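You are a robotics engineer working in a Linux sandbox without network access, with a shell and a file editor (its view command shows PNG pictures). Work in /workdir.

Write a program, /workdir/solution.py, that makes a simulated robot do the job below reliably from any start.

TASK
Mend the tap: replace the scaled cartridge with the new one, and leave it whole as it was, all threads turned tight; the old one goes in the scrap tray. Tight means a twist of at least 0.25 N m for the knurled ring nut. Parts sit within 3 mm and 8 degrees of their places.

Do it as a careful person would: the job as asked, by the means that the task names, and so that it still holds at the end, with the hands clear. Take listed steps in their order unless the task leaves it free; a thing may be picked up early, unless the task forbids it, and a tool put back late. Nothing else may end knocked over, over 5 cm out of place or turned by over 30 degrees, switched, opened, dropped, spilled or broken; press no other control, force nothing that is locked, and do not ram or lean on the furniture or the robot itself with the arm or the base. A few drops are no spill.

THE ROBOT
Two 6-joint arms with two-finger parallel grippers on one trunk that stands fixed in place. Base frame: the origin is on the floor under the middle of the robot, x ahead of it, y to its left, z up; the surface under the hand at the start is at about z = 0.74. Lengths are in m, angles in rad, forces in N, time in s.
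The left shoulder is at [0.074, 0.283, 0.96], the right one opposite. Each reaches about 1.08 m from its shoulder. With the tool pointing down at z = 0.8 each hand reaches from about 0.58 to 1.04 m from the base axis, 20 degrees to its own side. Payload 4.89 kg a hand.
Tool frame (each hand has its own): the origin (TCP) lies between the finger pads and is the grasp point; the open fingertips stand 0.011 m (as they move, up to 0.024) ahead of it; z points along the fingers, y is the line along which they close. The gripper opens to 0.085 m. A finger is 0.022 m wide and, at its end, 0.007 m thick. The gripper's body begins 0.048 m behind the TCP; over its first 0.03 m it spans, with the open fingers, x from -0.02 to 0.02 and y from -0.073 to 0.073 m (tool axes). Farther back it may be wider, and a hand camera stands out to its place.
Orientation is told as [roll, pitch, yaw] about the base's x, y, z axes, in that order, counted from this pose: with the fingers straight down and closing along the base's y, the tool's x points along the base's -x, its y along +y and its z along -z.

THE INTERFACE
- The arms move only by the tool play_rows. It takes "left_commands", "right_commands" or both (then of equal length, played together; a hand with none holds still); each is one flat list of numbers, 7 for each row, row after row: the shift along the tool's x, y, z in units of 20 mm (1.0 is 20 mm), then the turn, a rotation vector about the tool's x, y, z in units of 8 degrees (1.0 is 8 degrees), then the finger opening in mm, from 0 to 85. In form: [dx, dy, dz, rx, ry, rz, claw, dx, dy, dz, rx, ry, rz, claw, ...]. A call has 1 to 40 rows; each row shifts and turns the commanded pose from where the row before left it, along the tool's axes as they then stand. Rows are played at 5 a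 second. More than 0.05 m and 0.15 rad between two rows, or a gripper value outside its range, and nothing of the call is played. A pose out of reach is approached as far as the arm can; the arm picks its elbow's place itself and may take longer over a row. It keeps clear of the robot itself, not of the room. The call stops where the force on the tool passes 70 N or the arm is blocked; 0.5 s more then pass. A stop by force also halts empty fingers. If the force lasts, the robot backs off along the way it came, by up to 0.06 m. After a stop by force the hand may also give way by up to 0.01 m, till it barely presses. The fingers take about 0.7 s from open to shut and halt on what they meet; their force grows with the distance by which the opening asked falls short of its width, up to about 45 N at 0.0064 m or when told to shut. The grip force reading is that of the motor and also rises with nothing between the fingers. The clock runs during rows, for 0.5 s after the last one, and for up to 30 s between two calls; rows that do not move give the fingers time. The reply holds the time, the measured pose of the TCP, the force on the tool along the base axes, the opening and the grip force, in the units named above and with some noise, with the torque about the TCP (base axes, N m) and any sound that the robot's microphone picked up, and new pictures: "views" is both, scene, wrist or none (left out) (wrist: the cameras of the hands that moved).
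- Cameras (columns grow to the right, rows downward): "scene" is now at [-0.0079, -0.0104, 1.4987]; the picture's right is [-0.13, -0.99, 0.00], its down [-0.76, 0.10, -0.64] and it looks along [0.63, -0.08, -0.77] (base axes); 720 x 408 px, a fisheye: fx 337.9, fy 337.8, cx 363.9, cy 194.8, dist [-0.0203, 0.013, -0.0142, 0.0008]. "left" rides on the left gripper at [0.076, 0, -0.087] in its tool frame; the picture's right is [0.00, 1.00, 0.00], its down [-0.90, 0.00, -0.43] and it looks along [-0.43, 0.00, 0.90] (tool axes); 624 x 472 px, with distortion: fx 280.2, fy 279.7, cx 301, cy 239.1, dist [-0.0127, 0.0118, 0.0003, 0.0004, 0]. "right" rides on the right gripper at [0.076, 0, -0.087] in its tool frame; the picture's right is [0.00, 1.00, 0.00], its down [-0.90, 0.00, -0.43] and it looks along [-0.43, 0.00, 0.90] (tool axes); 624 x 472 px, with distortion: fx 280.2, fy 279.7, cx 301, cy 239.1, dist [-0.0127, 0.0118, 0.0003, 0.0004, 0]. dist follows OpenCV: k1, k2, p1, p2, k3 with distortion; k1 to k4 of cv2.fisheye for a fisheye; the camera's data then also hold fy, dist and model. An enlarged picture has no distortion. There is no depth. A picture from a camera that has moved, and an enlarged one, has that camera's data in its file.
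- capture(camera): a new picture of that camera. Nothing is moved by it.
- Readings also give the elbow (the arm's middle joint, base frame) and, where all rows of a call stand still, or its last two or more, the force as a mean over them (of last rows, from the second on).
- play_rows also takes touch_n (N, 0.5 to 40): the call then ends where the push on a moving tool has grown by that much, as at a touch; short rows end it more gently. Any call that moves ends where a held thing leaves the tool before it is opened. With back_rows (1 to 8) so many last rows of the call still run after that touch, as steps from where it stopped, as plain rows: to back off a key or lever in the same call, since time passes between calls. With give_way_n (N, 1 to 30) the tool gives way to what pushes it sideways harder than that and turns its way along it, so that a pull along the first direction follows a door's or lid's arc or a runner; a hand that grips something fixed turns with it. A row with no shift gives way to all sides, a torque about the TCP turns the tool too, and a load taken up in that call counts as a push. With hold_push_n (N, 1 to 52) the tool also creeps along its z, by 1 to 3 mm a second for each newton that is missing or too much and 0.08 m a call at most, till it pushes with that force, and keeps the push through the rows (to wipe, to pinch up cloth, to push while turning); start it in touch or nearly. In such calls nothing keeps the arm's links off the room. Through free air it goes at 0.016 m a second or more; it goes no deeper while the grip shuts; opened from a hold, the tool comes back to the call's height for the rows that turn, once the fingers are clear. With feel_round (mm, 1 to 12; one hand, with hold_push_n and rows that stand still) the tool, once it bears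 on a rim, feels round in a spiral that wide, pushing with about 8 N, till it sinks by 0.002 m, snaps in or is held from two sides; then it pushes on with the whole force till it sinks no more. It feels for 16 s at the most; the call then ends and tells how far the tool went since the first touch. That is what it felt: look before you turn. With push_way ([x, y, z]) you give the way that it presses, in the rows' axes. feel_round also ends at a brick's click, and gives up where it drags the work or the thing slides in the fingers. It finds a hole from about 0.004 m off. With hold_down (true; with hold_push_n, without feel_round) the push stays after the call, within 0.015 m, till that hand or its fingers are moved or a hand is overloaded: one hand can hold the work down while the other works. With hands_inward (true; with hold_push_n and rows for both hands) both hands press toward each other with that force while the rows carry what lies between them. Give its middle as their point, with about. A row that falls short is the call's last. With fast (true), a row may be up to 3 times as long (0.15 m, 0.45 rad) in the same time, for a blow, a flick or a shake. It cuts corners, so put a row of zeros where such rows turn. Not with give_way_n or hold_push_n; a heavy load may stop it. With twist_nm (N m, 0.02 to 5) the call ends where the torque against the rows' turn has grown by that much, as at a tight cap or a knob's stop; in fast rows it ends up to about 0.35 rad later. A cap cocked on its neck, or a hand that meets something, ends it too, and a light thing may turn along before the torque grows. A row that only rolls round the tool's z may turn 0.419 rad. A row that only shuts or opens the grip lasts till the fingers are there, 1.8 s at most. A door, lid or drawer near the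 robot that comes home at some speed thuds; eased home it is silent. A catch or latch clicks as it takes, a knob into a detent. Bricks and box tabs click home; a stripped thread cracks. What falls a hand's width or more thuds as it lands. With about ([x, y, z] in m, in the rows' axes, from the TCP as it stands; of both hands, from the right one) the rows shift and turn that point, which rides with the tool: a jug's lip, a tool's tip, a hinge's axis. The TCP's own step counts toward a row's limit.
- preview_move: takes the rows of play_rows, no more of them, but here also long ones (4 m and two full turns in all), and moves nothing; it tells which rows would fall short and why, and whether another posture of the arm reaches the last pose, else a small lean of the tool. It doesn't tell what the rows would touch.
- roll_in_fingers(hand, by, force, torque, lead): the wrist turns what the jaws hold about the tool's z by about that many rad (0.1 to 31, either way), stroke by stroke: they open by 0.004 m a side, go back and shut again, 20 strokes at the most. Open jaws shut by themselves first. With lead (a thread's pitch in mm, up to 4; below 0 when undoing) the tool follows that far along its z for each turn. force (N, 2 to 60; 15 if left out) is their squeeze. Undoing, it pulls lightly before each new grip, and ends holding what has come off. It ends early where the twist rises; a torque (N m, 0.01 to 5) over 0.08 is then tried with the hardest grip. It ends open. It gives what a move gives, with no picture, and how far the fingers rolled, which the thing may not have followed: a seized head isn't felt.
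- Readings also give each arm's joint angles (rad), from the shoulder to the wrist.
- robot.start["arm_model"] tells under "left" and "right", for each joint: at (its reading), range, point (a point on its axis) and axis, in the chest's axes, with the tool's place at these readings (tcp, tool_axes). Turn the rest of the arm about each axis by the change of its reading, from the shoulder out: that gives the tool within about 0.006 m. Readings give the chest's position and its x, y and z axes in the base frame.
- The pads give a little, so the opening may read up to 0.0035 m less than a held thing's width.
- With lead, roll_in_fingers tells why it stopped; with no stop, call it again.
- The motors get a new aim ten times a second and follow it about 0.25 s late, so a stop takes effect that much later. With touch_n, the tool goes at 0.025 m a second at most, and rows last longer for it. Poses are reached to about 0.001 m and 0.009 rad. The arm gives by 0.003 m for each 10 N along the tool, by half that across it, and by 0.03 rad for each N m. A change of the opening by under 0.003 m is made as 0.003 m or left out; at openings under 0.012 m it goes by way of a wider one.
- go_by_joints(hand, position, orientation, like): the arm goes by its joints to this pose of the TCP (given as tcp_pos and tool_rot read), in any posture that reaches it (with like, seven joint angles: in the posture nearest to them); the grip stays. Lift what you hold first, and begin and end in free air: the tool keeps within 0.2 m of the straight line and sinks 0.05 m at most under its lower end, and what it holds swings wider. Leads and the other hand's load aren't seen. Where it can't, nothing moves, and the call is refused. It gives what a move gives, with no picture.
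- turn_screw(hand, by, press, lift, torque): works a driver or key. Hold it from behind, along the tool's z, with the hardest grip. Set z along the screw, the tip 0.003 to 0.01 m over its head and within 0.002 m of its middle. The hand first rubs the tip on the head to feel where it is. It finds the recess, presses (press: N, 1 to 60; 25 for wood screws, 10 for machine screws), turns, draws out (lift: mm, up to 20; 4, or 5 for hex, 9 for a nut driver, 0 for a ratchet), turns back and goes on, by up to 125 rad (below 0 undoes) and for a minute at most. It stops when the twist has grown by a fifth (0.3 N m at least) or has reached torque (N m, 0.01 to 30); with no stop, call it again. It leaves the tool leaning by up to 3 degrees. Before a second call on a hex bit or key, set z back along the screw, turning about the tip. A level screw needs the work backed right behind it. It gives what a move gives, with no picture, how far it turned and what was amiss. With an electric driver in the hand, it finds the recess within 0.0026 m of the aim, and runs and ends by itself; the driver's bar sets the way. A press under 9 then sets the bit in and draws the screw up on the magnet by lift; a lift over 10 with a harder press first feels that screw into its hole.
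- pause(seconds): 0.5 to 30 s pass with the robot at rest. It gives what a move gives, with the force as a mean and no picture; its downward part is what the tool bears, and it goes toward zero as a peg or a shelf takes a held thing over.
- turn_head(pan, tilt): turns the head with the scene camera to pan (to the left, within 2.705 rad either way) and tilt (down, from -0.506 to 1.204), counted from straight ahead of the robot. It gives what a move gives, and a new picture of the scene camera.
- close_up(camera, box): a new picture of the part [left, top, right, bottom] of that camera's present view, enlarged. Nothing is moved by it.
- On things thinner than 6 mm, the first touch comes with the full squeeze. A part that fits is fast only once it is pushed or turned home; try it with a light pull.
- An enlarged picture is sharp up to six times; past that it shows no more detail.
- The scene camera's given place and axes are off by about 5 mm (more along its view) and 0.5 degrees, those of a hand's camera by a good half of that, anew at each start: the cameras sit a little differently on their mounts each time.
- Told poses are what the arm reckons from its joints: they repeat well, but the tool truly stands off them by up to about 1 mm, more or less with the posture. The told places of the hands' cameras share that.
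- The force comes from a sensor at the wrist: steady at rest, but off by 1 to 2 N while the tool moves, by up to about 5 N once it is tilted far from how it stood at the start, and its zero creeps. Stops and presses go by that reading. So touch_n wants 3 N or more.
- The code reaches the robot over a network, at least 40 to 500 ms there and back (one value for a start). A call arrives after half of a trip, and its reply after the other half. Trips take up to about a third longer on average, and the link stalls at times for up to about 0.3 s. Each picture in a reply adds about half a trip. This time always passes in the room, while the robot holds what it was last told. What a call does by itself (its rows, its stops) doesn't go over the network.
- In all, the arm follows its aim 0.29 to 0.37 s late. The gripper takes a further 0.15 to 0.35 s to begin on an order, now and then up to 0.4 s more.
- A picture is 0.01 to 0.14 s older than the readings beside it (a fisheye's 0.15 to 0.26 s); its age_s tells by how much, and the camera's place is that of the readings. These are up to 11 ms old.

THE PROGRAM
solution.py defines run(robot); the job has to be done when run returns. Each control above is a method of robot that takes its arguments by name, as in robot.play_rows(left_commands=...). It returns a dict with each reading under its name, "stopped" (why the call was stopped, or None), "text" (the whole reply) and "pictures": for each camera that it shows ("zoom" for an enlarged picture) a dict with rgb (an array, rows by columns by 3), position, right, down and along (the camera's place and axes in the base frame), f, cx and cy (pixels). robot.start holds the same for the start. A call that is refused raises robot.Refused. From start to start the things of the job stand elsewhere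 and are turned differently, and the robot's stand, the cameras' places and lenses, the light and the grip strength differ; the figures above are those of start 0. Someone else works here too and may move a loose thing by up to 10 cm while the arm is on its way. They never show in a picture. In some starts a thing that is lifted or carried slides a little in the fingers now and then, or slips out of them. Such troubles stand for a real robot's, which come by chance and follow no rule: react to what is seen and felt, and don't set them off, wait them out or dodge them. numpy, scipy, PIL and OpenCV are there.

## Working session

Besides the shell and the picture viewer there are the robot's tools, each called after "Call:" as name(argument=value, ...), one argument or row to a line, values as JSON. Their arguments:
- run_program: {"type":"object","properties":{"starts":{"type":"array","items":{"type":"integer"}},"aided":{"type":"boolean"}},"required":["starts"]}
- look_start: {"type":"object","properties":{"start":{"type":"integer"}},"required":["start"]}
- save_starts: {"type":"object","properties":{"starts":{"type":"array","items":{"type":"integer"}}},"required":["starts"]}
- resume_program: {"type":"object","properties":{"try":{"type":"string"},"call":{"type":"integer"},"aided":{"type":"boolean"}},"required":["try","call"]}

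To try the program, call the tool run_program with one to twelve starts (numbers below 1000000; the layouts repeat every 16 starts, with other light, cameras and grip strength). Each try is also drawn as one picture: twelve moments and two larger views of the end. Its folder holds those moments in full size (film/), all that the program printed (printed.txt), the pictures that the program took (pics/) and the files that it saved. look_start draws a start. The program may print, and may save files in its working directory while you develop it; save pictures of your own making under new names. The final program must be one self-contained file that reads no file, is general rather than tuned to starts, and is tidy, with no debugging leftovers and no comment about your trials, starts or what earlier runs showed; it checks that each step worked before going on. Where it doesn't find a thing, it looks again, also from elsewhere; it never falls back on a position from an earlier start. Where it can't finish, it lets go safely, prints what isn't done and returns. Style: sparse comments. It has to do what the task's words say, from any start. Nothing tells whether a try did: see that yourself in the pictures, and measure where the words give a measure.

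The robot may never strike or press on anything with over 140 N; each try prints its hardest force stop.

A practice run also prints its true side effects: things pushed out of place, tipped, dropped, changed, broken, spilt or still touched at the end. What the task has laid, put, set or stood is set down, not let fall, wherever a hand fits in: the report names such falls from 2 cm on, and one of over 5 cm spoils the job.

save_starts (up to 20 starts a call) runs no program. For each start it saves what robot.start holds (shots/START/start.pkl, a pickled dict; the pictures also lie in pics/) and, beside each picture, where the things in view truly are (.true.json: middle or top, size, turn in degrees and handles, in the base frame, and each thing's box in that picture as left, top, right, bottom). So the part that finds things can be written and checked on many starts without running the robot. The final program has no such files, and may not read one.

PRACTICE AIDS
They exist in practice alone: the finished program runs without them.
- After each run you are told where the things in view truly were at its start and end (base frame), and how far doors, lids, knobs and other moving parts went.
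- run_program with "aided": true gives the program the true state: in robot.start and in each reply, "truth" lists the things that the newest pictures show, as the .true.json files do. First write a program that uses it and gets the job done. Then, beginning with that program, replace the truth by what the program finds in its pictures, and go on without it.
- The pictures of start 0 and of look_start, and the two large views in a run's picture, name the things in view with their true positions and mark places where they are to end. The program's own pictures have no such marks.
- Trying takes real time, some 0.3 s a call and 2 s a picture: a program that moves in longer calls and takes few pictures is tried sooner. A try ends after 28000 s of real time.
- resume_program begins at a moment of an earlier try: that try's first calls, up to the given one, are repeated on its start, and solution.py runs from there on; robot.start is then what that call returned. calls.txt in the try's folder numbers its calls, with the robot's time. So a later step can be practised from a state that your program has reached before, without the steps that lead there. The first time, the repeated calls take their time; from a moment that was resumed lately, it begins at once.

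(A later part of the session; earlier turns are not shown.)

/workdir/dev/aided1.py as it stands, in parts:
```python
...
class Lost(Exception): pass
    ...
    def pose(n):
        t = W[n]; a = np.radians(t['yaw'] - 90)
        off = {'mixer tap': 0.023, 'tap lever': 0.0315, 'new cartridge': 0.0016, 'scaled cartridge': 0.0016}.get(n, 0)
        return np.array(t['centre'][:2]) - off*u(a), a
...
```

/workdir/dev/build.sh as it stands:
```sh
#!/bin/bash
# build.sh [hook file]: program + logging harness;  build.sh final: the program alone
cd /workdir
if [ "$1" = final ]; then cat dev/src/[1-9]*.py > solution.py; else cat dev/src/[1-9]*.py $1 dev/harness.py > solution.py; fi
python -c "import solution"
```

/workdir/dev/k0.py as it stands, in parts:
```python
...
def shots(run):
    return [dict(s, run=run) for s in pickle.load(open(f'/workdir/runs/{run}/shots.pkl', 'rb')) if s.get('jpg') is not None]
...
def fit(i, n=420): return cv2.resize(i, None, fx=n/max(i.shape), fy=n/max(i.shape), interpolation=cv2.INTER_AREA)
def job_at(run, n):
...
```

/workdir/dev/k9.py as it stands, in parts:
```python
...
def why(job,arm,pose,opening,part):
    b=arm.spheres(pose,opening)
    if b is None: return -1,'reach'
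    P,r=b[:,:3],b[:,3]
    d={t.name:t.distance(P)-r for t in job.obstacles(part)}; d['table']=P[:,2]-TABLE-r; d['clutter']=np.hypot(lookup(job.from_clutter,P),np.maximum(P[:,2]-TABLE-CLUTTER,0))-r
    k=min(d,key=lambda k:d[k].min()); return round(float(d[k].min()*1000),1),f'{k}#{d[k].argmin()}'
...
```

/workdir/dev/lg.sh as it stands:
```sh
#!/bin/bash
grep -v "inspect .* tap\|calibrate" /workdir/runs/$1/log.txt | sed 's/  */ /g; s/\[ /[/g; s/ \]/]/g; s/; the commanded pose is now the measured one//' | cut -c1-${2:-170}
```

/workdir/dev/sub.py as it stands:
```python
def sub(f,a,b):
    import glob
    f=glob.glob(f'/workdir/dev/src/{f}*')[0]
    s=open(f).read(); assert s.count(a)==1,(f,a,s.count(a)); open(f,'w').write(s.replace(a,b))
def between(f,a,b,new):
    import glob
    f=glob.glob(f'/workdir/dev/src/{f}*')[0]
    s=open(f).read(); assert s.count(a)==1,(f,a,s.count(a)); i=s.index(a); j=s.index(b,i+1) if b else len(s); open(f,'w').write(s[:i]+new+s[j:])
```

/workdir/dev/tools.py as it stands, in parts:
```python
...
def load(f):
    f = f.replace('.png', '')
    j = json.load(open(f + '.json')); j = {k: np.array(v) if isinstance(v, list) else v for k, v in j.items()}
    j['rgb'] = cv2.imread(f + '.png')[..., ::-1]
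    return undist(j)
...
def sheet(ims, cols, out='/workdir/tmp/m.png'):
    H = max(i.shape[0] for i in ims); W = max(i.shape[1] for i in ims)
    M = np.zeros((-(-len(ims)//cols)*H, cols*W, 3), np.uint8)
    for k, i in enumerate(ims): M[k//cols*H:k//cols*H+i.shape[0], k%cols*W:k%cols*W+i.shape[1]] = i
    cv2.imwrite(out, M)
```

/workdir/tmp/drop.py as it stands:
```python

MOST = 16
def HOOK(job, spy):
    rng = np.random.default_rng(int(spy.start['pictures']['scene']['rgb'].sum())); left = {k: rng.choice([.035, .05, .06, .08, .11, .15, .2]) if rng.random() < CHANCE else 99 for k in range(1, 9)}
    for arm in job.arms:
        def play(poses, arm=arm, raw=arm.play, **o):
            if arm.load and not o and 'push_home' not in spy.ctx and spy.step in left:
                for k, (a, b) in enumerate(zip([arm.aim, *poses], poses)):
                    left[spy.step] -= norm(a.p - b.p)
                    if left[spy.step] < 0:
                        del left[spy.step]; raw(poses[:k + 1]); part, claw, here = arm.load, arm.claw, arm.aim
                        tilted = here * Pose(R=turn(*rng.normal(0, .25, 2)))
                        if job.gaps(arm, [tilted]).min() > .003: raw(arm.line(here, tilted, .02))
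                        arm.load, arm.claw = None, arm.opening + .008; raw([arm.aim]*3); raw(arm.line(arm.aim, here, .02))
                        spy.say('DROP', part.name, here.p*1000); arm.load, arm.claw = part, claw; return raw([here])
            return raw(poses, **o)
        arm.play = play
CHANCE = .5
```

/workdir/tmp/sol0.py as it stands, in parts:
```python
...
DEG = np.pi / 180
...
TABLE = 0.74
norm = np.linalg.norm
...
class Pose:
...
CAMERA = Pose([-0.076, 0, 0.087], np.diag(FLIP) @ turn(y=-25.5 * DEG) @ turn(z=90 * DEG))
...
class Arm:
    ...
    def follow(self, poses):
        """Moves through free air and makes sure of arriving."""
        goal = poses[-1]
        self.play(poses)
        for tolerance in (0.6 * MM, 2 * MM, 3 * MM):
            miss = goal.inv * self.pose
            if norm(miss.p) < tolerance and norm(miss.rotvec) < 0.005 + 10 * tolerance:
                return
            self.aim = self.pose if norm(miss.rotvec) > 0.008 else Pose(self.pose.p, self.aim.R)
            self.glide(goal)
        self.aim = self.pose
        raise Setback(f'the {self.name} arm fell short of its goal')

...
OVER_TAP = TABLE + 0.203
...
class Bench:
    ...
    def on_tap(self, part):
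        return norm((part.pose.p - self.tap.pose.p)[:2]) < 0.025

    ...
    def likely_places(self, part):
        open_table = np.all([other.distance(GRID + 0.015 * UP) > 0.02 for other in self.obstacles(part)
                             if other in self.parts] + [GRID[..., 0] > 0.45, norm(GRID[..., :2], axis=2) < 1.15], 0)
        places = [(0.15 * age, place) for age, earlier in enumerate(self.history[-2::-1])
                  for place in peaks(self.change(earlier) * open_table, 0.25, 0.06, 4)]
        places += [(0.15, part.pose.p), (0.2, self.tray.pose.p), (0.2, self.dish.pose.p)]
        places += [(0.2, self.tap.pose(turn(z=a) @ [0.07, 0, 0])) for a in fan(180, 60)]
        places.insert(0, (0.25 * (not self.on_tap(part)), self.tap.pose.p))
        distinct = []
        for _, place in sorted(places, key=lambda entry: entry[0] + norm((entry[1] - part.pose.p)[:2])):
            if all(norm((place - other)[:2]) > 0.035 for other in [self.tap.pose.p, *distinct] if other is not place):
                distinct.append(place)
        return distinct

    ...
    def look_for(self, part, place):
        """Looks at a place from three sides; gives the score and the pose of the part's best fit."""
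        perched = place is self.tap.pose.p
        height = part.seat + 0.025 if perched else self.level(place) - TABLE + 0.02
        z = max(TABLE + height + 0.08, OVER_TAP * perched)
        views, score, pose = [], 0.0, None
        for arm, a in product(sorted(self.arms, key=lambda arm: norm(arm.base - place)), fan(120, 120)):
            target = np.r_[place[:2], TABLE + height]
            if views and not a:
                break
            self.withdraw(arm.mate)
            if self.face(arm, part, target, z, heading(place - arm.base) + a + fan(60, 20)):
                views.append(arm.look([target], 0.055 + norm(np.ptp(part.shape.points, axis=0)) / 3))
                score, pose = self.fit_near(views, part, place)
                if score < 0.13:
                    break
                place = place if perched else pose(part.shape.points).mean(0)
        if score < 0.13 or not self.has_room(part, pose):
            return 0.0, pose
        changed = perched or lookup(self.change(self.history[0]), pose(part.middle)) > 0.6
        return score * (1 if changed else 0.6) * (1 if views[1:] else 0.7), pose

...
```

```bash
cd /workdir && awk '$1>=190 && $1<=201' runs/044_start68/rows.txt | cut -c1-170; grep -B3 "passed its" runs/036_start6[89]/log.txt | cut -c1-200 | tail -5; grep -B2 -h "stopped in row" runs/036_start6[89]/rows.txt | grep -B2 "look_for.*stopped" | cut -c1-170
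cat > dev/k13.py <<'EOF'
import sys; sys.path.insert(0,'dev')
from k9 import *
def rows(run):
    R={}
    for l in open(f'runs/{run}/rows.txt'):
        w=l.split(); k=[i for i,x in enumerate(w) if x.startswith('claw')][0]
        R[int(w[0])]=(w[k-2],Pose(eval(w[k+1]),Rotation.from_euler('xyz',eval(w[k+2])).as_matrix()),float(w[k+5]))
    return R
if __name__=='__main__':
  for run,n in (('044_start68',199),('037_start49',36)):
    snaps,_=pickle.load(open(f'runs/{run}/snaps.pkl','rb')); job=job_at(run,min(x for x in snaps if x>=n)); R=rows(run)
    for k in range(n-3,n+1):
        if k in R: h,p,o=R[k]; arm=job.arms[h=='right']; print(k,h,p.p,round(p.yaw/DEG),round(p.tilt/DEG),why(job,arm,p,o,None),'cam',p(CAMERA.p), 'tap',job.tap.pose.p)
EOF
python dev/k13.py
```

```text
190 397.1 seek/look_for right n=1 claw=85 [0.7432,-0.0721,0.8651] [0.001,0.0,1.168] [0.0,0.2,0.0] [-0.04,0.01,0.02] 0.0846 0.0 other [-0.4, 0.1, 0.6] None
192 401.2 seek/look_for right n=12 claw=85 [0.7633,-0.0315,0.8656] [0.002,0.0,2.602] [-0.1,0.6,0.9] [-0.06,-0.03,0.05] 0.0846 0.1 other [-0.3, -0.1, 0.7] None
193 402.2 seek/look_for right n=1 claw=85 [0.7633,-0.0317,0.8653] [0.002,0.0,2.6] [0.1,0.4,0.8] [-0.03,0.0,0.04] 0.0846 0.0 other [-0.6, 0.3, 1.0] None
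195 406.3 seek/look_for right n=10 claw=85 [0.7008,-0.0667,0.9244] [-0.004,-0.005,1.201] [-0.1,0.0,0.7] [-0.01,0.01,0.02] 0.0846 0.0 other [-0.4, 0.2, 1.2] None
196 407.3 seek/look_for right n=1 claw=85 [0.7009,-0.0662,0.9258] [-0.001,-0.005,1.202] [0.2,0.2,0.2] [-0.01,0.02,0.01] 0.0846 0.1 other [-0.4, 0.4, 0.7] None
198 414.7 seek/look_for right n=28 claw=85 [0.7666,0.0153,0.8981] [-0.052,0.007,-2.255] [-14.9,9.1,58.4] [0.92,1.97,-0.25] 0.085 0.0 other [-0.7, 0.2, 0.6] None
199 415.7 seek/look_for right n=2 claw=85 [0.7697,0.0133,0.8979] [-0.087,0.002,-2.265] [0.5,-1.9,8.5] [0.11,0.34,0.07] 0.085 0.1 other [-0.9, -1.1, 0.7] stopped in row 2 
200 416.8 persist/back_out right n=1 claw=85 [0.769,0.0151,0.8989] [-0.059,0.01,-2.257] [-0.8,-1.3,8.6] [0.1,0.3,0.06] 0.085 0.2 other [-1.0, 0.2, 0.6] None
201 417.8 persist/back_out right n=1 claw=85 [0.769,0.0152,0.8989] [-0.059,0.01,-2.257] [-0.6,-1.7,8.1] [0.16,0.32,0.07] 0.085 0.1 other [-0.7, 0.2, 0.9] None
runs/036_start68/log.txt-[211 428s]    look_for dome [ 821. -175.] 0.00 (0.14) est [ 760.1 -170.7  760.2] tilt 87 true [0.721, 0.011, 0.888] 82.0 40 
runs/036_start68/log.txt-[218 446s]    look_for dome [ 792. -238.] 0.15 (0.14) est [ 757.6 -291.5  771. ] tilt 89 true [0.721, 0.011, 0.888] 82.0 40 
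runs/036_start68/log.txt-[223 455s]    look_for dome [743. -72.] 0.19 (0.19) est [712.6 -31.9 796.4] tilt 90 true [0.721, 0.011, 0.888] 82.0 40 
runs/036_start68/log.txt:[227 468s]    ! {'stopped': 'stopped in row 2 (right hand): the force on the tool passed its limit at 95 N (the readings are from after the stop); the commanded pose is now th
runs/036_start68/log.txt:[227 468s] PRINT Setback: the right arm was stopped: stopped in row 2 (right hand): the force on the tool passed its limit at 95 N (the readings are from after the stop); the 
224 459.2 seek/look_for right n=10 claw=85 [0.7006,-0.0665,0.9249] [0.002,-0.002,1.197] [0.1,-0.1,0.0] [0.01,0.02,0.01] 0.0846 0.0 other [-0.7, 0.0, 0.7] None
226 466.6 seek/look_for right n=28 claw=85 [0.7662,0.0158,0.8975] [-0.051,0.007,-2.26] [-15.5,9.4,57.8] [0.93,1.83,-0.3] 0.0846 0.1 other [-0.5, 0.4, 0.6] None
227 467.7 seek/look_for right n=2 claw=85 [0.7692,0.0141,0.898] [-0.077,0.002,-2.267] [0.7,-3.5,8.4] [0.15,0.33,0.1] 0.0846 0.0 other [-0.9, 0.3, 1.0] stopped in row 2 (r
196 right [ 0.701 -0.066  0.926] 69 0 (38.0, 'clutter#0') cam [ 0.673 -0.137  1.012] tap [ 0.719 -0.006  0.74 ]
198 right [0.767 0.015 0.898] -129 3 (22.4, 'tap#33') cam [0.818 0.071 0.986] tap [ 0.719 -0.006  0.74 ]
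199 right [0.77  0.013 0.898] -130 5 (22.5, 'tap#33') cam [0.824 0.067 0.985] tap [ 0.719 -0.006  0.74 ]
33 left [0.705 0.076 0.82 ] 0 66 (26.5, 'leaflet#11') cam [ 0.629 -0.004  0.855] tap [0.835 0.011 0.74 ]
34 left [0.705 0.076 0.82 ] 0 66 (26.9, 'leaflet#11') cam [ 0.629 -0.004  0.855] tap [0.835 0.011 0.74 ]
35 left [0.705 0.076 0.82 ] 0 66 (26.9, 'leaflet#11') cam [ 0.629 -0.004  0.855] tap [0.835 0.011 0.74 ]
36 left [0.708 0.045 0.861] 1 65 (0.9, 'leaflet#11') cam [ 0.631 -0.034  0.896] tap [0.835 0.011 0.74 ]
```

```bash
cd /workdir && PYTHONPATH=dev python - <<'EOF'
from sub import *
sub(4, "        z = max(TABLE + height + 0.08, OVER_TAP * perched)\n", "        z = OVER_TAP + 0.01 if norm((place - self.tap.pose.p)[:2]) < 0.13 else TABLE + height + 0.08\n")
sub(4, """        places.insert(0, (0.25 * (not self.on_tap(part)), self.tap.pose.p))
""", """        if all(other.shape is not part.shape for other in self.stack):
            places.append((0.25 * (not self.on_tap(part)), self.tap.pose.p))
""")
sub(3, """                return
            self.aim = self.pose if norm""", """                return
            if abs(self.push) > 15:
                break
            self.aim = self.pose if norm""")
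EOF
dev/lg.sh 044_start68 150 | tail -12; sed -i 's/^CHANCE = .*/CHANCE = .3/' tmp/drop.py; sed -i 's/rng.choice(\[.035, .05, .06, .08, .11, .15, .2\])/rng.choice([.035, .045, .05, .05, .06, .08, .15, .25, .35])/; s/rng.normal(0, .25, 2)/rng.normal(0, .12, 2)/' tmp/drop.py; dev/build.sh tmp/drop.py
```

```text
[258 539s] look_for dome [735. 200.] 0.00 (0.11) est [712. 177.6 758.9] tilt 86 true [0.724, 0.01, 0.888] 77.0 40 
[263 548s] look_for dome [674. -59.] 0.11 (0.26) est [727.7 -32.4 794.8] tilt 91 true [0.724, 0.01, 0.888] 77.0 40 
[272 567s] look_for dome [765. 48.] 0.00 (0.10) est [780. -7.9 794.7] tilt 94 true [0.724, 0.01, 0.888] 77.0 40 
[284 594s] look_for dome [719. -6.] 0.43 (0.43) est [721.1 -0.9 874.3] tilt 40 true [0.724, 0.01, 0.888] 77.0 40 
[284 594s] choose_grip dome left [725.6 14.6 893.8] yaw -19 tilt 40 0.02 
[293 617s] inspect left dome 0.50 est [720.7 -1.9 876.7] tilt 40 true [0.724, 0.01, 0.888] 77.0 40 
[293 617s] choose_grip dome left [725.1 13.8 896.1] yaw -19 tilt 40 0.02 
[302 636s] press right z 0.7955 F 16.0
[312 655s] check_load left 0.45 seen [0.4 0.3 -25.6] [-0.2 -0.2 90.] held [0. 0. -25.3] [0. 0. 90.] err [-0.7 -0.1 2.4] yaw 84.6 tilt 0.2/1 
[314 660s] lower left 2.1 at [750.3 295. 767.4] 
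[317 663s] glance left dome 0.44 err [1.5 -0.7 -0.1] yaw 85.8 tilt 0.3/0 off [2.6 -0.7 0.] 
[323 669s] END cpu 45 MB 323
```

Call:
run_program(
  starts=[36,37,40,41,42,43,44,45,47],
  aided=true,
)

```text
start 36: the program ran to its end; ended at 1845 s after 763 calls; force stops 0; side effects: none; picture: runs/045_start36/film.png
truly, at the start (base frame, m): mixer tap middle [0.742, -0.009, 0.802], turned 80.0 degrees; new cartridge middle [0.842, 0.184, 0.776], turned 121.0 degrees; chrome dome middle [0.72, -0.005, 0.871], turned 80.0 degrees; tap lever middle [0.751, -0.011, 0.906], turned 80.0 degrees; tap scrap top [0.79, -0.235, 0.744], turned 128.0 degrees; leaflet middle [0.502, 0.308, 0.873], turned 86.0 degrees; small teal t-shirt middle [0.497, -0.121, 0.777], its own corners (two of the hem, then the upper outer ends) [[0.427, -0.122, 0.742], [0.481, -0.123, 0.741], [0.524, -0.216, 0.741], [0.437, -0.04, 0.745]], the middle of its top edge [0.588, -0.128, 0.741], 20% lying open; white spares dish middle [0.841, 0.183, 0.746], turned 121.0 degrees
truly, at the end (base frame, m): mixer tap middle [0.742, -0.009, 0.802], turned 80.0 degrees; new cartridge middle [0.842, 0.184, 0.776], turned 121.0 degrees; chrome dome middle [0.72, -0.005, 0.871], turned 80.0 degrees; tap lever middle [0.782, 0.091, 0.761], turned -87.0 degrees; scaled cartridge middle [0.721, -0.006, 0.872], turned 80.0 degrees; tap scrap top [0.79, -0.235, 0.744], turned 128.0 degrees; leaflet middle [0.502, 0.308, 0.873], turned 86.0 degrees
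Setback: the lever slipped out of the fingers
Setback: the lever is not where it was last seen
Setback: the lever is not where it was last seen
Setback: the lever is not where it was last seen
Setback: the lever is not where it was last seen
Setback: the lever is not where it was last seen
Setback: the lever is not where it was last seen
Setback: the lever is not where it was last seen
Setback: the lever is not where it was last seen
Setback: the lever is not where it was last seen
Not done: take off the lever
Not done: take off the dome
Not done: take off the ring nut
Not done: scrap the old cartridge
Not done: fit the new cartridge
Not done: fit the ring nut
Not done: fit the dome
Not done: fit the lever

start 37: the program ran to its end; ended at 1057 s after 546 calls; force stops 0; side effects: none; picture: runs/045_start37/film.png
truly, at the start (base frame, m): mixer tap middle [0.876, 0.11, 0.802], turned 33.0 degrees; new cartridge middle [0.783, 0.358, 0.776], turned 112.0 degrees; chrome dome middle [0.863, 0.129, 0.871], turned 33.0 degrees; tap lever middle [0.88, 0.102, 0.906], turned 33.0 degrees; tap scrap top [0.701, -0.171, 0.744], turned 121.0 degrees; leaflet middle [0.467, 0.282, 0.873], turned 87.0 degrees; small teal t-shirt middle [0.497, -0.071, 0.777], its own corners (two of the hem, then the upper outer ends) [[0.427, -0.072, 0.742], [0.482, -0.073, 0.741], [0.524, -0.165, 0.741], [0.437, 0.01, 0.745]], the middle of its top edge [0.588, -0.078, 0.741], 20% lying open
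truly, at the end (base frame, m): mixer tap middle [0.876, 0.11, 0.802], turned 33.0 degrees; new cartridge middle [0.865, 0.127, 0.872], turned 31.0 degrees; chrome dome middle [0.864, 0.129, 0.871], turned 116.0 degrees; tap lever middle [0.881, 0.103, 0.906], turned 34.0 degrees; scaled cartridge middle [0.702, -0.176, 0.776], turned 28.0 degrees; tap scrap top [0.701, -0.171, 0.744], turned 121.0 degrees
Setback: the lever slipped out of the fingers
Setback: the old cartridge did not come off
Setback: the dome slipped out of the fingers
Setback: the lever slipped out of the fingers

start 40: the program ran to its end; ended at 1348 s after 685 calls; force stops 0; side effects: none; picture: runs/045_start40/film.png
truly, at the start (base frame, m): mixer tap middle [0.764, 0.147, 0.802], turned 61.0 degrees; new cartridge middle [0.769, 0.372, 0.776], turned 77.0 degrees; chrome dome middle [0.743, 0.158, 0.871], turned 61.0 degrees; tap lever middle [0.771, 0.142, 0.906], turned 61.0 degrees; tap scrap top [0.715, -0.088, 0.744], turned 82.0 degrees; leaflet middle [0.502, 0.291, 0.873], turned 94.0 degrees; small teal t-shirt middle [0.497, -0.071, 0.777], its own corners (two of the hem, then the upper outer ends) [[0.427, -0.072, 0.742], [0.482, -0.073, 0.741], [0.524, -0.165, 0.741], [0.437, 0.01, 0.745]], the middle of its top edge [0.588, -0.078, 0.741], 20% lying open
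truly, at the end (base frame, m): mixer tap middle [0.763, 0.147, 0.802], turned 62.0 degrees; new cartridge middle [0.745, 0.157, 0.872], turned 61.0 degrees; knurled ring nut middle [0.743, 0.158, 0.867], turned 127.0 degrees; chrome dome middle [0.742, 0.008, 0.768], turned 15.0 degrees; tap lever middle [0.908, 0.25, 0.756], turned 61.0 degrees; scaled cartridge middle [0.715, -0.097, 0.776], turned 31.0 degrees; tap scrap top [0.715, -0.088, 0.744], turned 81.0 degrees; leaflet middle [0.502, 0.291, 0.873], turned 94.0 degrees
Setback: the dome slipped out of the fingers
Setback: the dome is not where it was last seen
Setback: the dome is not where it was last seen
Setback: the dome is not where it was last seen
Setback: the dome is not where it was last seen
Setback: the fingers met something on their way to the dome
Setback: the fingers met something on their way to the dome
Setback: the fingers met something on their way to the dome
Setback: the fingers met something on their way to the dome
Setback: the fingers met something on their way to the dome
Not done: fit the dome
Not done: fit the lever

start 41: the program ran to its end; ended at 762 s after 426 calls; force stops 0; side effects: tap worn was dropped, not set down; picture: runs/045_start41/film.png
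truly, at the start (base frame, m): mixer tap middle [0.715, -0.007, 0.802], turned 81.0 degrees; new cartridge middle [0.703, 0.289, 0.776], turned 82.0 degrees; chrome dome middle [0.693, -0.004, 0.871], turned 81.0 degrees; tap lever middle [0.724, -0.009, 0.906], turned 81.0 degrees; tap scrap top [0.69, -0.302, 0.744], turned 114.0 degrees; leaflet middle [0.422, 0.213, 0.873], turned 96.0 degrees; scrap tray middle [0.69, -0.302, 0.754], turned 114.0 degrees; white spares dish middle [0.702, 0.289, 0.746], turned 82.0 degrees; small teal t-shirt middle [0.447, -0.171, 0.777], its own corners (two of the hem, then the upper outer ends) [[0.377, -0.172, 0.742], [0.432, -0.173, 0.741], [0.474, -0.265, 0.741], [0.387, -0.09, 0.745]], the middle of its top edge [0.538, -0.178, 0.741], 20% lying open
truly, at the end (base frame, m): mixer tap middle [0.715, -0.007, 0.802], turned 81.0 degrees; new cartridge middle [0.694, -0.004, 0.872], turned 80.0 degrees; chrome dome middle [0.692, -0.003, 0.871], turned 80.0 degrees; tap lever middle [0.724, -0.008, 0.906], turned 82.0 degrees; scaled cartridge middle [0.707, -0.24, 0.768], turned 105.0 degrees; tap scrap top [0.69, -0.3, 0.744], turned 114.0 degrees
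Setback: the old cartridge slipped out of the fingers
Setback: the dome slipped out of the fingers

start 42: the program ran to its end; ended at 869 s after 433 calls; force stops 0; side effects: none; picture: runs/045_start42/film.png
truly, at the start (base frame, m): mixer tap middle [0.736, 0.005, 0.802], turned 112.0 degrees; new cartridge middle [0.744, 0.201, 0.776], turned 82.0 degrees; chrome dome middle [0.714, -0.004, 0.871], turned 112.0 degrees; tap lever middle [0.744, 0.008, 0.906], turned 112.0 degrees; tap scrap top [0.628, -0.196, 0.744], turned 88.0 degrees; leaflet middle [0.428, 0.238, 0.873], turned 89.0 degrees; small teal t-shirt middle [0.447, -0.171, 0.777], its own corners (two of the hem, then the upper outer ends) [[0.377, -0.172, 0.742], [0.431, -0.173, 0.741], [0.474, -0.266, 0.741], [0.387, -0.09, 0.745]], the middle of its top edge [0.538, -0.178, 0.741], 20% lying open; scrap tray middle [0.628, -0.196, 0.754], turned 88.0 degrees; white spares dish middle [0.742, 0.201, 0.746], turned 82.0 degrees
truly, at the end (base frame, m): mixer tap middle [0.735, 0.004, 0.802], turned 112.0 degrees; new cartridge middle [0.716, -0.004, 0.872], turned 112.0 degrees; chrome dome middle [0.714, -0.004, 0.871], turned 112.0 degrees; tap lever middle [0.744, 0.007, 0.906], turned 111.0 degrees; scaled cartridge middle [0.628, -0.198, 0.776], turned 112.0 degrees; tap scrap top [0.628, -0.196, 0.744], turned 88.0 degrees
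Setback: the old cartridge slipped out of the fingers

start 43: the program ran to its end; ended at 2666 s after 985 calls; force stops 0; side effects: none; picture: runs/045_start43/film.png
truly, at the start (base frame, m): mixer tap middle [0.764, -0.138, 0.802], turned 76.0 degrees; new cartridge middle [0.647, 0.188, 0.776], turned 99.0 degrees; chrome dome middle [0.742, -0.132, 0.871], turned 76.0 degrees; tap lever middle [0.773, -0.14, 0.906], turned 76.0 degrees; tap scrap top [0.699, -0.346, 0.744], turned 96.0 degrees; scrap tray middle [0.699, -0.346, 0.754], turned 96.0 degrees; leaflet middle [0.417, 0.171, 0.873], turned 95.0 degrees; small teal t-shirt middle [0.397, -0.271, 0.777], its own corners (two of the hem, then the upper outer ends) [[0.327, -0.272, 0.742], [0.382, -0.273, 0.741], [0.424, -0.365, 0.741], [0.337, -0.19, 0.745]], the middle of its top edge [0.488, -0.278, 0.741], 20% lying open; white spares dish middle [0.645, 0.187, 0.746], turned 99.0 degrees
truly, at the end (base frame, m): mixer tap middle [0.764, -0.14, 0.802], turned 74.0 degrees; new cartridge middle [0.647, 0.188, 0.776], turned 99.0 degrees; chrome dome middle [0.742, -0.134, 0.871], turned 74.0 degrees; tap lever middle [0.858, -0.168, 0.796], turned 85.0 degrees; scaled cartridge middle [0.743, -0.134, 0.872], turned 74.0 degrees; tap scrap top [0.699, -0.346, 0.744], turned 96.0 degrees
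Setback: the lever slipped out of the fingers
Setback: no hand can get at the lever
Setback: the lever is not where it was last seen
Setback: the lever is lost
Setback: the fingers missed the lever
Setback: the lever is not where it was last seen
Setback: the lever is lost
Setback: the lever is lost
Setback: the lever is lost
Setback: the lever is lost
Not done: take off the lever
Not done: take off the dome
Not done: take off the ring nut
Not done: scrap the old cartridge
Not done: fit the new cartridge
Not done: fit the ring nut
Not done: fit the dome
Not done: fit the lever

start 44: the program ran to its end; ended at 846 s after 395 calls; force stops 0; side effects: none; picture: runs/045_start44/film.png
truly, at the start (base frame, m): mixer tap middle [0.762, 0.076, 0.802], turned 100.0 degrees; new cartridge middle [0.771, 0.295, 0.776], turned 85.0 degrees; chrome dome middle [0.74, 0.072, 0.871], turned 100.0 degrees; tap lever middle [0.771, 0.077, 0.906], turned 100.0 degrees; tap scrap top [0.769, -0.108, 0.744], turned 90.0 degrees; small teal t-shirt middle [0.497, -0.121, 0.777], its own corners (two of the hem, then the upper outer ends) [[0.427, -0.122, 0.742], [0.481, -0.123, 0.741], [0.524, -0.216, 0.741], [0.437, -0.04, 0.745]], the middle of its top edge [0.588, -0.128, 0.741], 20% lying open; leaflet middle [0.491, 0.284, 0.873], turned 88.0 degrees; scrap tray middle [0.769, -0.108, 0.754], turned 90.0 degrees
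truly, at the end (base frame, m): mixer tap middle [0.762, 0.076, 0.802], turned 100.0 degrees; new cartridge middle [0.742, 0.072, 0.872], turned 100.0 degrees; chrome dome middle [0.74, 0.072, 0.871], turned 100.0 degrees; tap lever middle [0.771, 0.078, 0.906], turned 101.0 degrees; scaled cartridge middle [0.769, -0.11, 0.776], turned 100.0 degrees; tap scrap top [0.769, -0.108, 0.744], turned 90.0 degrees; leaflet middle [0.491, 0.284, 0.873], turned 88.0 degrees
Setback: the ring nut slipped out of the fingers

start 45: the program ran to its end; ended at 2212 s after 949 calls; force stops 0; side effects: tap worn was dropped, not set down; picture: runs/045_start45/film.png
truly, at the start (base frame, m): mixer tap middle [0.739, -0.109, 0.802], turned 103.0 degrees; new cartridge middle [0.762, 0.072, 0.776], turned 74.0 degrees; chrome dome middle [0.716, -0.114, 0.871], turned 103.0 degrees; tap lever middle [0.747, -0.107, 0.906], turned 103.0 degrees; tap scrap top [0.792, -0.358, 0.744], turned 85.0 degrees; leaflet middle [0.493, 0.193, 0.873], turned 96.0 degrees; small teal t-shirt middle [0.497, -0.221, 0.777], its own corners (two of the hem, then the upper outer ends) [[0.427, -0.222, 0.742], [0.481, -0.223, 0.741], [0.524, -0.316, 0.741], [0.437, -0.14, 0.745]], the middle of its top edge [0.588, -0.228, 0.741], 20% lying open; white spares dish middle [0.76, 0.072, 0.746], turned 74.0 degrees; scrap tray middle [0.792, -0.358, 0.754], turned 85.0 degrees
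truly, at the end (base frame, m): mixer tap middle [0.739, -0.109, 0.802], turned 103.0 degrees; new cartridge middle [0.762, 0.072, 0.776], turned 74.0 degrees; knurled ring nut middle [0.646, -0.41, 0.752], turned 73.0 degrees; chrome dome middle [0.8, -0.234, 0.759], turned 83.0 degrees; tap lever middle [0.912, -0.213, 0.756], turned 103.0 degrees; scaled cartridge middle [0.525, -0.166, 0.76], turned -123.0 degrees; tap scrap top [0.792, -0.358, 0.744], turned 85.0 degrees
Setback: the dome slipped out of the fingers
Setback: the old cartridge slipped out of the fingers
Setback: the old cartridge is not where it was last seen
Setback: the old cartridge is not where it was last seen
Setback: the old cartridge is not where it was last seen
Setback: the old cartridge is not where it was last seen
Setback: the old cartridge is not where it was last seen
Setback: the old cartridge is not where it was last seen
Setback: the old cartridge is lost
Setback: the old cartridge is not where it was last seen
Setback: the old cartridge is lost
Not done: scrap the old cartridge
Not done: fit the new cartridge
Not done: fit the ring nut
Not done: fit the dome
Not done: fit the lever

start 47: the program ran to its end; ended at 919 s after 476 calls; force stops 0; side effects: none; picture: runs/045_start47/film.png
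truly, at the start (base frame, m): mixer tap middle [0.848, 0.041, 0.802], turned 104.0 degrees; new cartridge middle [0.8, 0.237, 0.776], turned 100.0 degrees; chrome dome middle [0.826, 0.035, 0.871], turned 104.0 degrees; tap lever middle [0.856, 0.043, 0.906], turned 104.0 degrees; tap scrap top [0.93, -0.165, 0.744], turned 124.0 degrees; leaflet middle [0.528, 0.211, 0.873], turned 79.0 degrees; small teal t-shirt middle [0.547, -0.171, 0.777], its own corners (two of the hem, then the upper outer ends) [[0.477, -0.172, 0.742], [0.532, -0.173, 0.741], [0.574, -0.265, 0.741], [0.487, -0.09, 0.745]], the middle of its top edge [0.638, -0.178, 0.741], 20% lying open; white spares dish middle [0.799, 0.237, 0.746], turned 100.0 degrees
truly, at the end (base frame, m): mixer tap middle [0.848, 0.041, 0.802], turned 104.0 degrees; new cartridge middle [0.828, 0.035, 0.872], turned 105.0 degrees; chrome dome middle [0.826, 0.035, 0.871], turned 104.0 degrees; tap lever middle [0.856, 0.043, 0.906], turned 104.0 degrees; scaled cartridge middle [0.931, -0.173, 0.776], turned 104.0 degrees; tap scrap top [0.93, -0.165, 0.744], turned 124.0 degrees
Setback: the ring nut is not where it was last seen
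Setback: the lever slipped out of the fingers
```

```bash
cd /workdir; for s in 36 40 43; do echo "--- $s"; dev/lg.sh 045_start$s 135 | awk '/DROP/{f=1} f' | grep -v "likely\|==\|PRINT" | head -14; done; echo "--- 40"; dev/lg.sh 045_start40 135 | grep -B4 "met something" | head -12;  for s in 45 41; do echo "--- $s"; dev/lg.sh 045_start$s 135 | awk '/DROP old/{f=1} f' | grep -v "likely\|==\|PRINT" | head -$((s==45?12:3)); done; dev/lg.sh 045_start37 150 | grep -B4 "did not come"
```

```text
--- 36
[35 64s] DROP lever [716.7 18. 964.3]
[52 93s] look_for lever [719. -6.] 0.00 (0.11) est [719. 6.1 882.3] tilt 8 true [0.782, 0.091, 0.761] -87.0 134 
[63 118s] look_for lever [765. 100.] 0.16 (0.16) est [749.6 92.5 771.4] tilt 173 true [0.782, 0.091, 0.761] -87.0 134 
[72 145s] look_for lever [825. 90.] 0.18 (0.18) est [753.4 95.1 763.] tilt 168 true [0.782, 0.091, 0.761] -87.0 134 
[80 168s] look_for lever [695. 60.] 0.15 (0.15) est [748.3 94.9 765.6] tilt 174 true [0.782, 0.091, 0.761] -87.0 134 
[90 195s] look_for lever [760. -230.] 0.11 (0.19) est [788.9 -179.1 764.6] tilt 89 true [0.782, 0.091, 0.761] -87.0 134 
[100 222s] look_for lever [764. 48.] 0.20 (0.20) est [749.9 96.4 761.5] tilt 85 true [0.782, 0.091, 0.761] -87.0 134 
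[102 228s] look_for lever [650. 6.] 0.00 (0.12) est [664.3 -7.8 763.5] tilt 91 true [0.782, 0.091, 0.761] -87.0 134 
[105 234s] look_for lever [788. -17.] 0.00 (0.12) 
[105 234s] choose_grip lever left [750.1 94.4 769.7] yaw -85 tilt 0 0.02 
[110 248s] inspect left lever 0.14 est [750. 104.3 763.1] tilt 88 true [0.782, 0.091, 0.761] -87.0 134 
[128 278s] look_for lever [750. 96.] 0.15 (0.15) est [745.5 100.4 763.6] tilt 91 true [0.782, 0.091, 0.761] -87.0 134 
[136 300s] look_for lever [710. 105.] 0.16 (0.16) est [744.5 99.7 770.7] tilt 89 true [0.782, 0.091, 0.761] -87.0 134 
[144 323s] look_for lever [830. 90.] 0.17 (0.16) est [749.1 105.8 762.9] tilt 90 true [0.782, 0.091, 0.761] -87.0 134 
--- 40
[306 574s] DROP dome [785.5 313.8 911.8]
[323 601s] look_for dome [805. 450.] 0.15 (0.15) est [784.4 425.8 777.1] tilt 89 true [0.742, 0.008, 0.768] 15.0 90 
[331 620s] look_for dome [785. 314.] 0.23 (0.23) est [746.6 320.1 777.7] tilt 89 true [0.742, 0.008, 0.768] 15.0 90 
[334 626s] look_for dome [830. 505.] 0.00 (0.07) est [808.7 457.5 767.1] tilt 92 true [0.742, 0.008, 0.768] 15.0 90 
[341 641s] look_for dome [769. 371.] 0.00 (0.12) est [709.7 367.8 771.8] tilt 89 true [0.742, 0.008, 0.768] 15.0 90 
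[344 647s] look_for dome [900. 370.] 0.00 (0.11) est [866.5 389. 764.] tilt 91 true [0.742, 0.008, 0.768] 15.0 90 
[344 647s] choose_grip dome left [748.8 329.9 785.9] yaw 77 tilt 0 0.02 
[344 647s] choose_grip dome left [748.8 329.9 785.9] yaw 77 tilt 0 0.02 
[347 653s] inspect left dome 0.06 est [740.5 316.6 777.7] tilt 89 true [0.742, 0.008, 0.768] 15.0 90 
[363 679s] look_for dome [747. 320.] 0.15 (0.15) est [809.5 336.8 768.6] tilt 91 true [0.742, 0.008, 0.768] 15.0 90 
[371 698s] look_for dome [769. 371.] 0.00 (0.13) est [711.5 378.4 778.3] tilt 88 true [0.742, 0.008, 0.768] 15.0 90 
[379 717s] look_for dome [805. 445.] 0.18 (0.18) est [817.8 373.7 774.3] tilt 91 true [0.742, 0.008, 0.768] 15.0 90 
[384 728s] look_for dome [742. 228.] 0.00 (0.11) est [742.3 145.1 786.2] tilt 86 true [0.742, 0.008, 0.768] 15.0 90 
[389 738s] look_for dome [803. 194.] 0.00 (0.12) est [755.9 143.6 792.6] tilt 92 true [0.742, 0.008, 0.768] 15.0 90 
--- 43
--- 40
[560 1091s] choose_grip dome right [744.3 0.6 779.8] yaw 105 tilt 0 0.02 
[560 1091s] choose_grip dome right [744.3 0.6 779.8] yaw 105 tilt 0 0.02 
[569 1113s] inspect right dome 0.40 est [746.4 -9.8 767.7] tilt 90 true [0.742, 0.008, 0.768] 15.0 90 
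[569 1113s] choose_grip dome right [743.8 -0.2 775.8] yaw 105 tilt 0 0.02 
[571 1118s] PRINT Setback: the fingers met something on their way to the dome
--
[589 1148s] choose_grip dome left [743.9 -0.5 775.] yaw 105 tilt 0 0.02 
[589 1148s] choose_grip dome left [743.9 -0.5 775.] yaw 105 tilt 0 0.02 
[597 1165s] inspect left dome 0.41 est [746.4 -9.8 769.7] tilt 90 true [0.742, 0.008, 0.768] 15.0 90 
[597 1165s] choose_grip dome left [743.8 -0.1 777.7] yaw 105 tilt 0 0.02 
[599 1170s] PRINT Setback: the fingers met something on their way to the dome
--
--- 45
[213 423s] DROP old cartridge [717.1 -113.7 980.]
[231 456s] look_for old cartridge [717. -114.] 0.15 (0.14) est [713. -114.2 835.3] tilt 2 true [0.525, -0.166, 0.76] -123.0 91 
[234 465s] look_for old cartridge [740. -285.] 0.00 (0.10) est [786.7 -248. 743.7] tilt 1 true [0.525, -0.166, 0.76] -123.0 91 
[241 485s] look_for old cartridge [520. -170.] 0.22 (0.22) est [498.6 -147.7 760.1] tilt 90 true [0.525, -0.166, 0.76] -123.0 91 
[244 494s] look_for old cartridge [495. -230.] 0.00 (0.11) est [464.7 -256.1 758.1] tilt 88 true [0.525, -0.166, 0.76] -123.0 91 
[247 499s] look_for old cartridge [735. -10.] 0.00 (0.13) est [788.5 44.6 755.2] tilt 94 true [0.525, -0.166, 0.76] -123.0 91 
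[252 508s] look_for old cartridge [738. -47.] 0.00 (0.10) est [741.5 -89.5 780.8] tilt 86 true [0.525, -0.166, 0.76] -123.0 91 
[257 519s] look_for old cartridge [669. -62.] 0.00 (0.08) est [718.6 -124.6 769.2] tilt 9 true [0.525, -0.166, 0.76] -123.0 91 
[257 519s] choose_grip old cartridge right [523.9 -167.2 770.9] yaw 52 tilt 30 0.02 
[262 530s] inspect right old cartridge 0.09 est [498.5 -147.8 760.9] tilt 90 true [0.525, -0.166, 0.76] -123.0 91 
[280 568s] look_for old cartridge [499. -148.] 0.20 (0.20) est [498.5 -147.6 760.3] tilt 90 true [0.525, -0.166, 0.76] -123.0 91 
[283 577s] look_for old cartridge [495. -230.] 0.00 (0.09) est [470. -257.3 757.] tilt 89 true [0.525, -0.166, 0.76] -123.0 91 
--- 41
[155 288s] DROP old cartridge [690. -279.5 873.8]
[173 317s] look_for old cartridge [700. -255.] 0.30 (0.30) est [692.2 -267.1 759.8] tilt 76 true [0.707, -0.24, 0.768] 105.0 76 
[179 324s] choose_grip new cartridge left [699.4 291.8 791.5] yaw 8 tilt 0 0.02 
[173 340s] measure_tap left err [-0.2 -1. 0.] yaw 0.1 tilt 0.0/0 at [863.3 128.2] -56.9 
[173 340s] choose_grip old cartridge left [863.3 128.2 890.] yaw -57 tilt 0 0.02 
[183 360s] press right z 0.7956 F 16.2
[184 363s] ! {'stopped': 'stopped in row 11 (left hand): the held thing left the tool'}
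[186 367s] PRINT Setback: the old cartridge did not come off
```

```bash
cd /workdir && dev/lg.sh 045_start43 135 | grep -v "likely\|==" | sed -n 5,40p | awk '!/look_for/ || !/ 0.00 /' | head -24; awk '$1>=180 && $1<=187' runs/045_start37/rows.txt | cut -c1-190;  awk '$1>=570 && $1<=571 || $1==599' runs/045_start40/rows.txt | cut -c1-190; dev/lg.sh 045_start40 400 | grep likely | head -1
cat > dev/k14.py <<'EOF'
import sys; sys.path.insert(0,'dev')
from k0 import *
ims=[]
for a in sys.argv[1:]:
    run,n,k=a.split(':'); sh=[s for s in shots(run) if s['n']<=int(n)][-int(k):]
    ims+=[fit(cv2.imdecode(s['jpg'],1)[...,::-1],380) for s in sh]
sheet(ims,5)
EOF
python dev/k14.py 045_start36:63:3 045_start40:569:2 045_start45:241:2 045_start45:262:2 045_start41:173:1 045_start43:90:5
```

```text
[16 31s] measure_tap right err [-0.1 0.3 0.] yaw -0.7 tilt 0.0/0 at [741.7 -131.9] -14.7 
[16 31s] choose_grip lever right [741.7 -131.9 913.2] yaw -15 tilt 0 0.02 
[25 50s] press left z 0.7953 F 14.0
[26 54s] ! {'heard': 'pop'}
[32 65s] ! {'stopped': 'stopped in row 2 (right hand): the held thing left the tool'}
[32 65s] PRINT Setback: the lever slipped out of the fingers
[55 108s] look_for lever [860. -160.] 0.18 (0.18) est [835.3 -129.6 779.9] tilt 96 true [0.859, -0.165, 0.796] 85.0 84 
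[77 168s] look_for lever [723. -64.] 0.10 (0.17) est [707.2 -107.7 760.5] tilt 97 true [0.859, -0.165, 0.796] 85.0 84 
[87 202s] look_for lever [791. -82.] 0.22 (0.22) est [819.8 -165.5 788.1] tilt 91 true [0.859, -0.165, 0.796] 85.0 84 
[87 202s] PRINT Setback: no hand can get at the lever
[119 277s] look_for lever [745. -345.] 0.11 (0.19) est [739.8 -377.3 769.5] tilt 97 true [0.859, -0.165, 0.796] 85.0 84 
[124 289s] look_for lever [760. -199.] 0.17 (0.17) est [847.4 -139. 805.] tilt 102 true [0.859, -0.165, 0.796] 85.0 84 
[129 301s] look_for lever [791. -82.] 0.23 (0.23) est [820. -165.3 787.7] tilt 91 true [0.859, -0.165, 0.796] 85.0 84 
[133 311s] choose_grip lever right [823.4 -152.4 795.5] yaw 165 tilt 0 0.02 
[136 318s] inspect right lever 0.07 est [808.8 -149.7 787.7] tilt 91 true [0.859, -0.165, 0.796] 85.0 84 
[136 318s] PRINT Setback: the lever is not where it was last seen
[152 351s] look_for lever [820. -165.] 0.16 (0.16) est [872.1 -164.1 764.5] tilt 84 true [0.859, -0.165, 0.796] 85.0 84 
[165 388s] look_for lever [791. -82.] 0.12 (0.21) est [816. -164.4 786.9] tilt 91 true [0.859, -0.165, 0.796] 85.0 84 
[192 461s] look_for lever [860. -160.] 0.11 (0.19) est [794.5 -155.8 762.7] tilt 88 true [0.859, -0.165, 0.796] 85.0 84 
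[200 485s] look_for lever [745. -345.] 0.11 (0.18) est [731.2 -307.5 770.7] tilt 97 true [0.859, -0.165, 0.796] 85.0 84 
[216 534s] look_for lever [697. -348.] 0.10 (0.16) est [667.2 -380.6 763.1] tilt 94 true [0.859, -0.165, 0.796] 85.0 84 
[241 601s] look_for lever [795. -405.] 0.08 (0.14) est [735.8 -385. 764.9] tilt 87 true [0.859, -0.165, 0.796] 85.0 84 
180 355.8 pick/hold_down right n=12 claw=0 [0.8194,0.0777,0.7957] [0.0,-0.611,0.84] [-0.7,-2.5,3.8] [0.01,0.06,0.09] 0.0 43.0 other [2.0, 0.5, 1.6] None
181 357.2 pick/hold_down right n=6 claw=0 [0.8194,0.0777,0.7957] [0.0,-0.611,0.84] [0.7,-0.1,0.7] [0.04,0.02,0.08] 0.0 43.0 other [2.3, 1.0, 1.3] stopped in row 3 (right hand):
182 358.6 hold_down/press right n=3 claw=0 [0.8193,0.078,0.7956] [0.0,-0.618,0.84] [-2.2,-1.5,11.5] [0.08,0.05,0.06] 0.0 43.7 other [2.7, 0.3, 0.6] None
183 359.7 hold_down/press right n=1 claw=0 [0.8192,0.078,0.7956] [0.0,-0.621,0.839] [-2.9,-1.5,16.2] [0.1,0.06,0.04] 0.0 43.8 other [2.9, 0.4, 0.5] None
184 362.8 pick/pull_off left n=13 claw=0 [0.8635,0.1288,0.9043] [-0.003,0.001,-0.986] [0.3,-1.1,0.4] [0.16,0.17,-0.02] 0.0248 54.0 other [0.1, -0.5, 1.1] stopped in row 11 (left hand):
185 364.5 pick/pull_off left n=4 claw=0 [0.8636,0.1287,0.9043] [-0.005,0.002,-0.988] [0.3,-0.7,-9.5] [0.1,0.0,0.02] 0.0248 53.8 other [-0.4, -0.6, -0.2] None
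186 366.8 pick/pull_off left n=7 claw=0 [0.8644,0.1287,0.9008] [0.0,-0.002,-0.986] [-2.6,0.8,16.7] [0.05,0.24,0.02] 0.0248 53.5 other [0.1, -0.2, -0.4] None
187 368.1 persist/back_out left n=2 claw=0 [0.8645,0.1286,0.9008] [0.0,0.0,-0.986] [-1.4,0.4,0.8] [0.04,-0.13,0.03] 0.0248 54.1 other [0.4, -0.4, -0.6] None
570 1114.2 fit/pick right n=1 claw=75 [0.7435,-0.0003,0.843] [0.0,-0.002,1.822] [-0.1,1.5,0.4] [-0.19,-0.03,0.06] 0.0752 0.0 other [0.1, -1.7, -0.2] None
571 1117.8 fit/pick right n=14 claw=75 [0.7437,0.0001,0.7819] [0.003,-0.002,1.824] [-0.7,0.2,2.2] [-0.07,-0.03,0.05] 0.0756 0.8 other [0.2, -2.0, 0.1] stopped in row 14 (right hand)
599 1170.4 fit/pick left n=14 claw=75 [0.7439,0.0002,0.7828] [-0.003,-0.002,1.826] [0.6,-0.1,2.5] [0.03,0.09,-0.02] 0.0752 0.2 other [0.0, 1.1, 0.5] stopped in row 14 (left hand):
[316 584s] likely_places dome [(0.81, 0.45), (0.79, 0.31), (0.83, 0.51), (0.77, 0.37), (0.9, 0.37), (0.74, 0.23), (0.74, 0.01), (0.8, 0.19), (0.8, -0.01), (0.68, 0.19), (0.8, 0.12), (0.74, 0.16), (0.68, 0.12), (0.74, 0.09), (0.71, -0.09), (0.75, -0.11)] 
```

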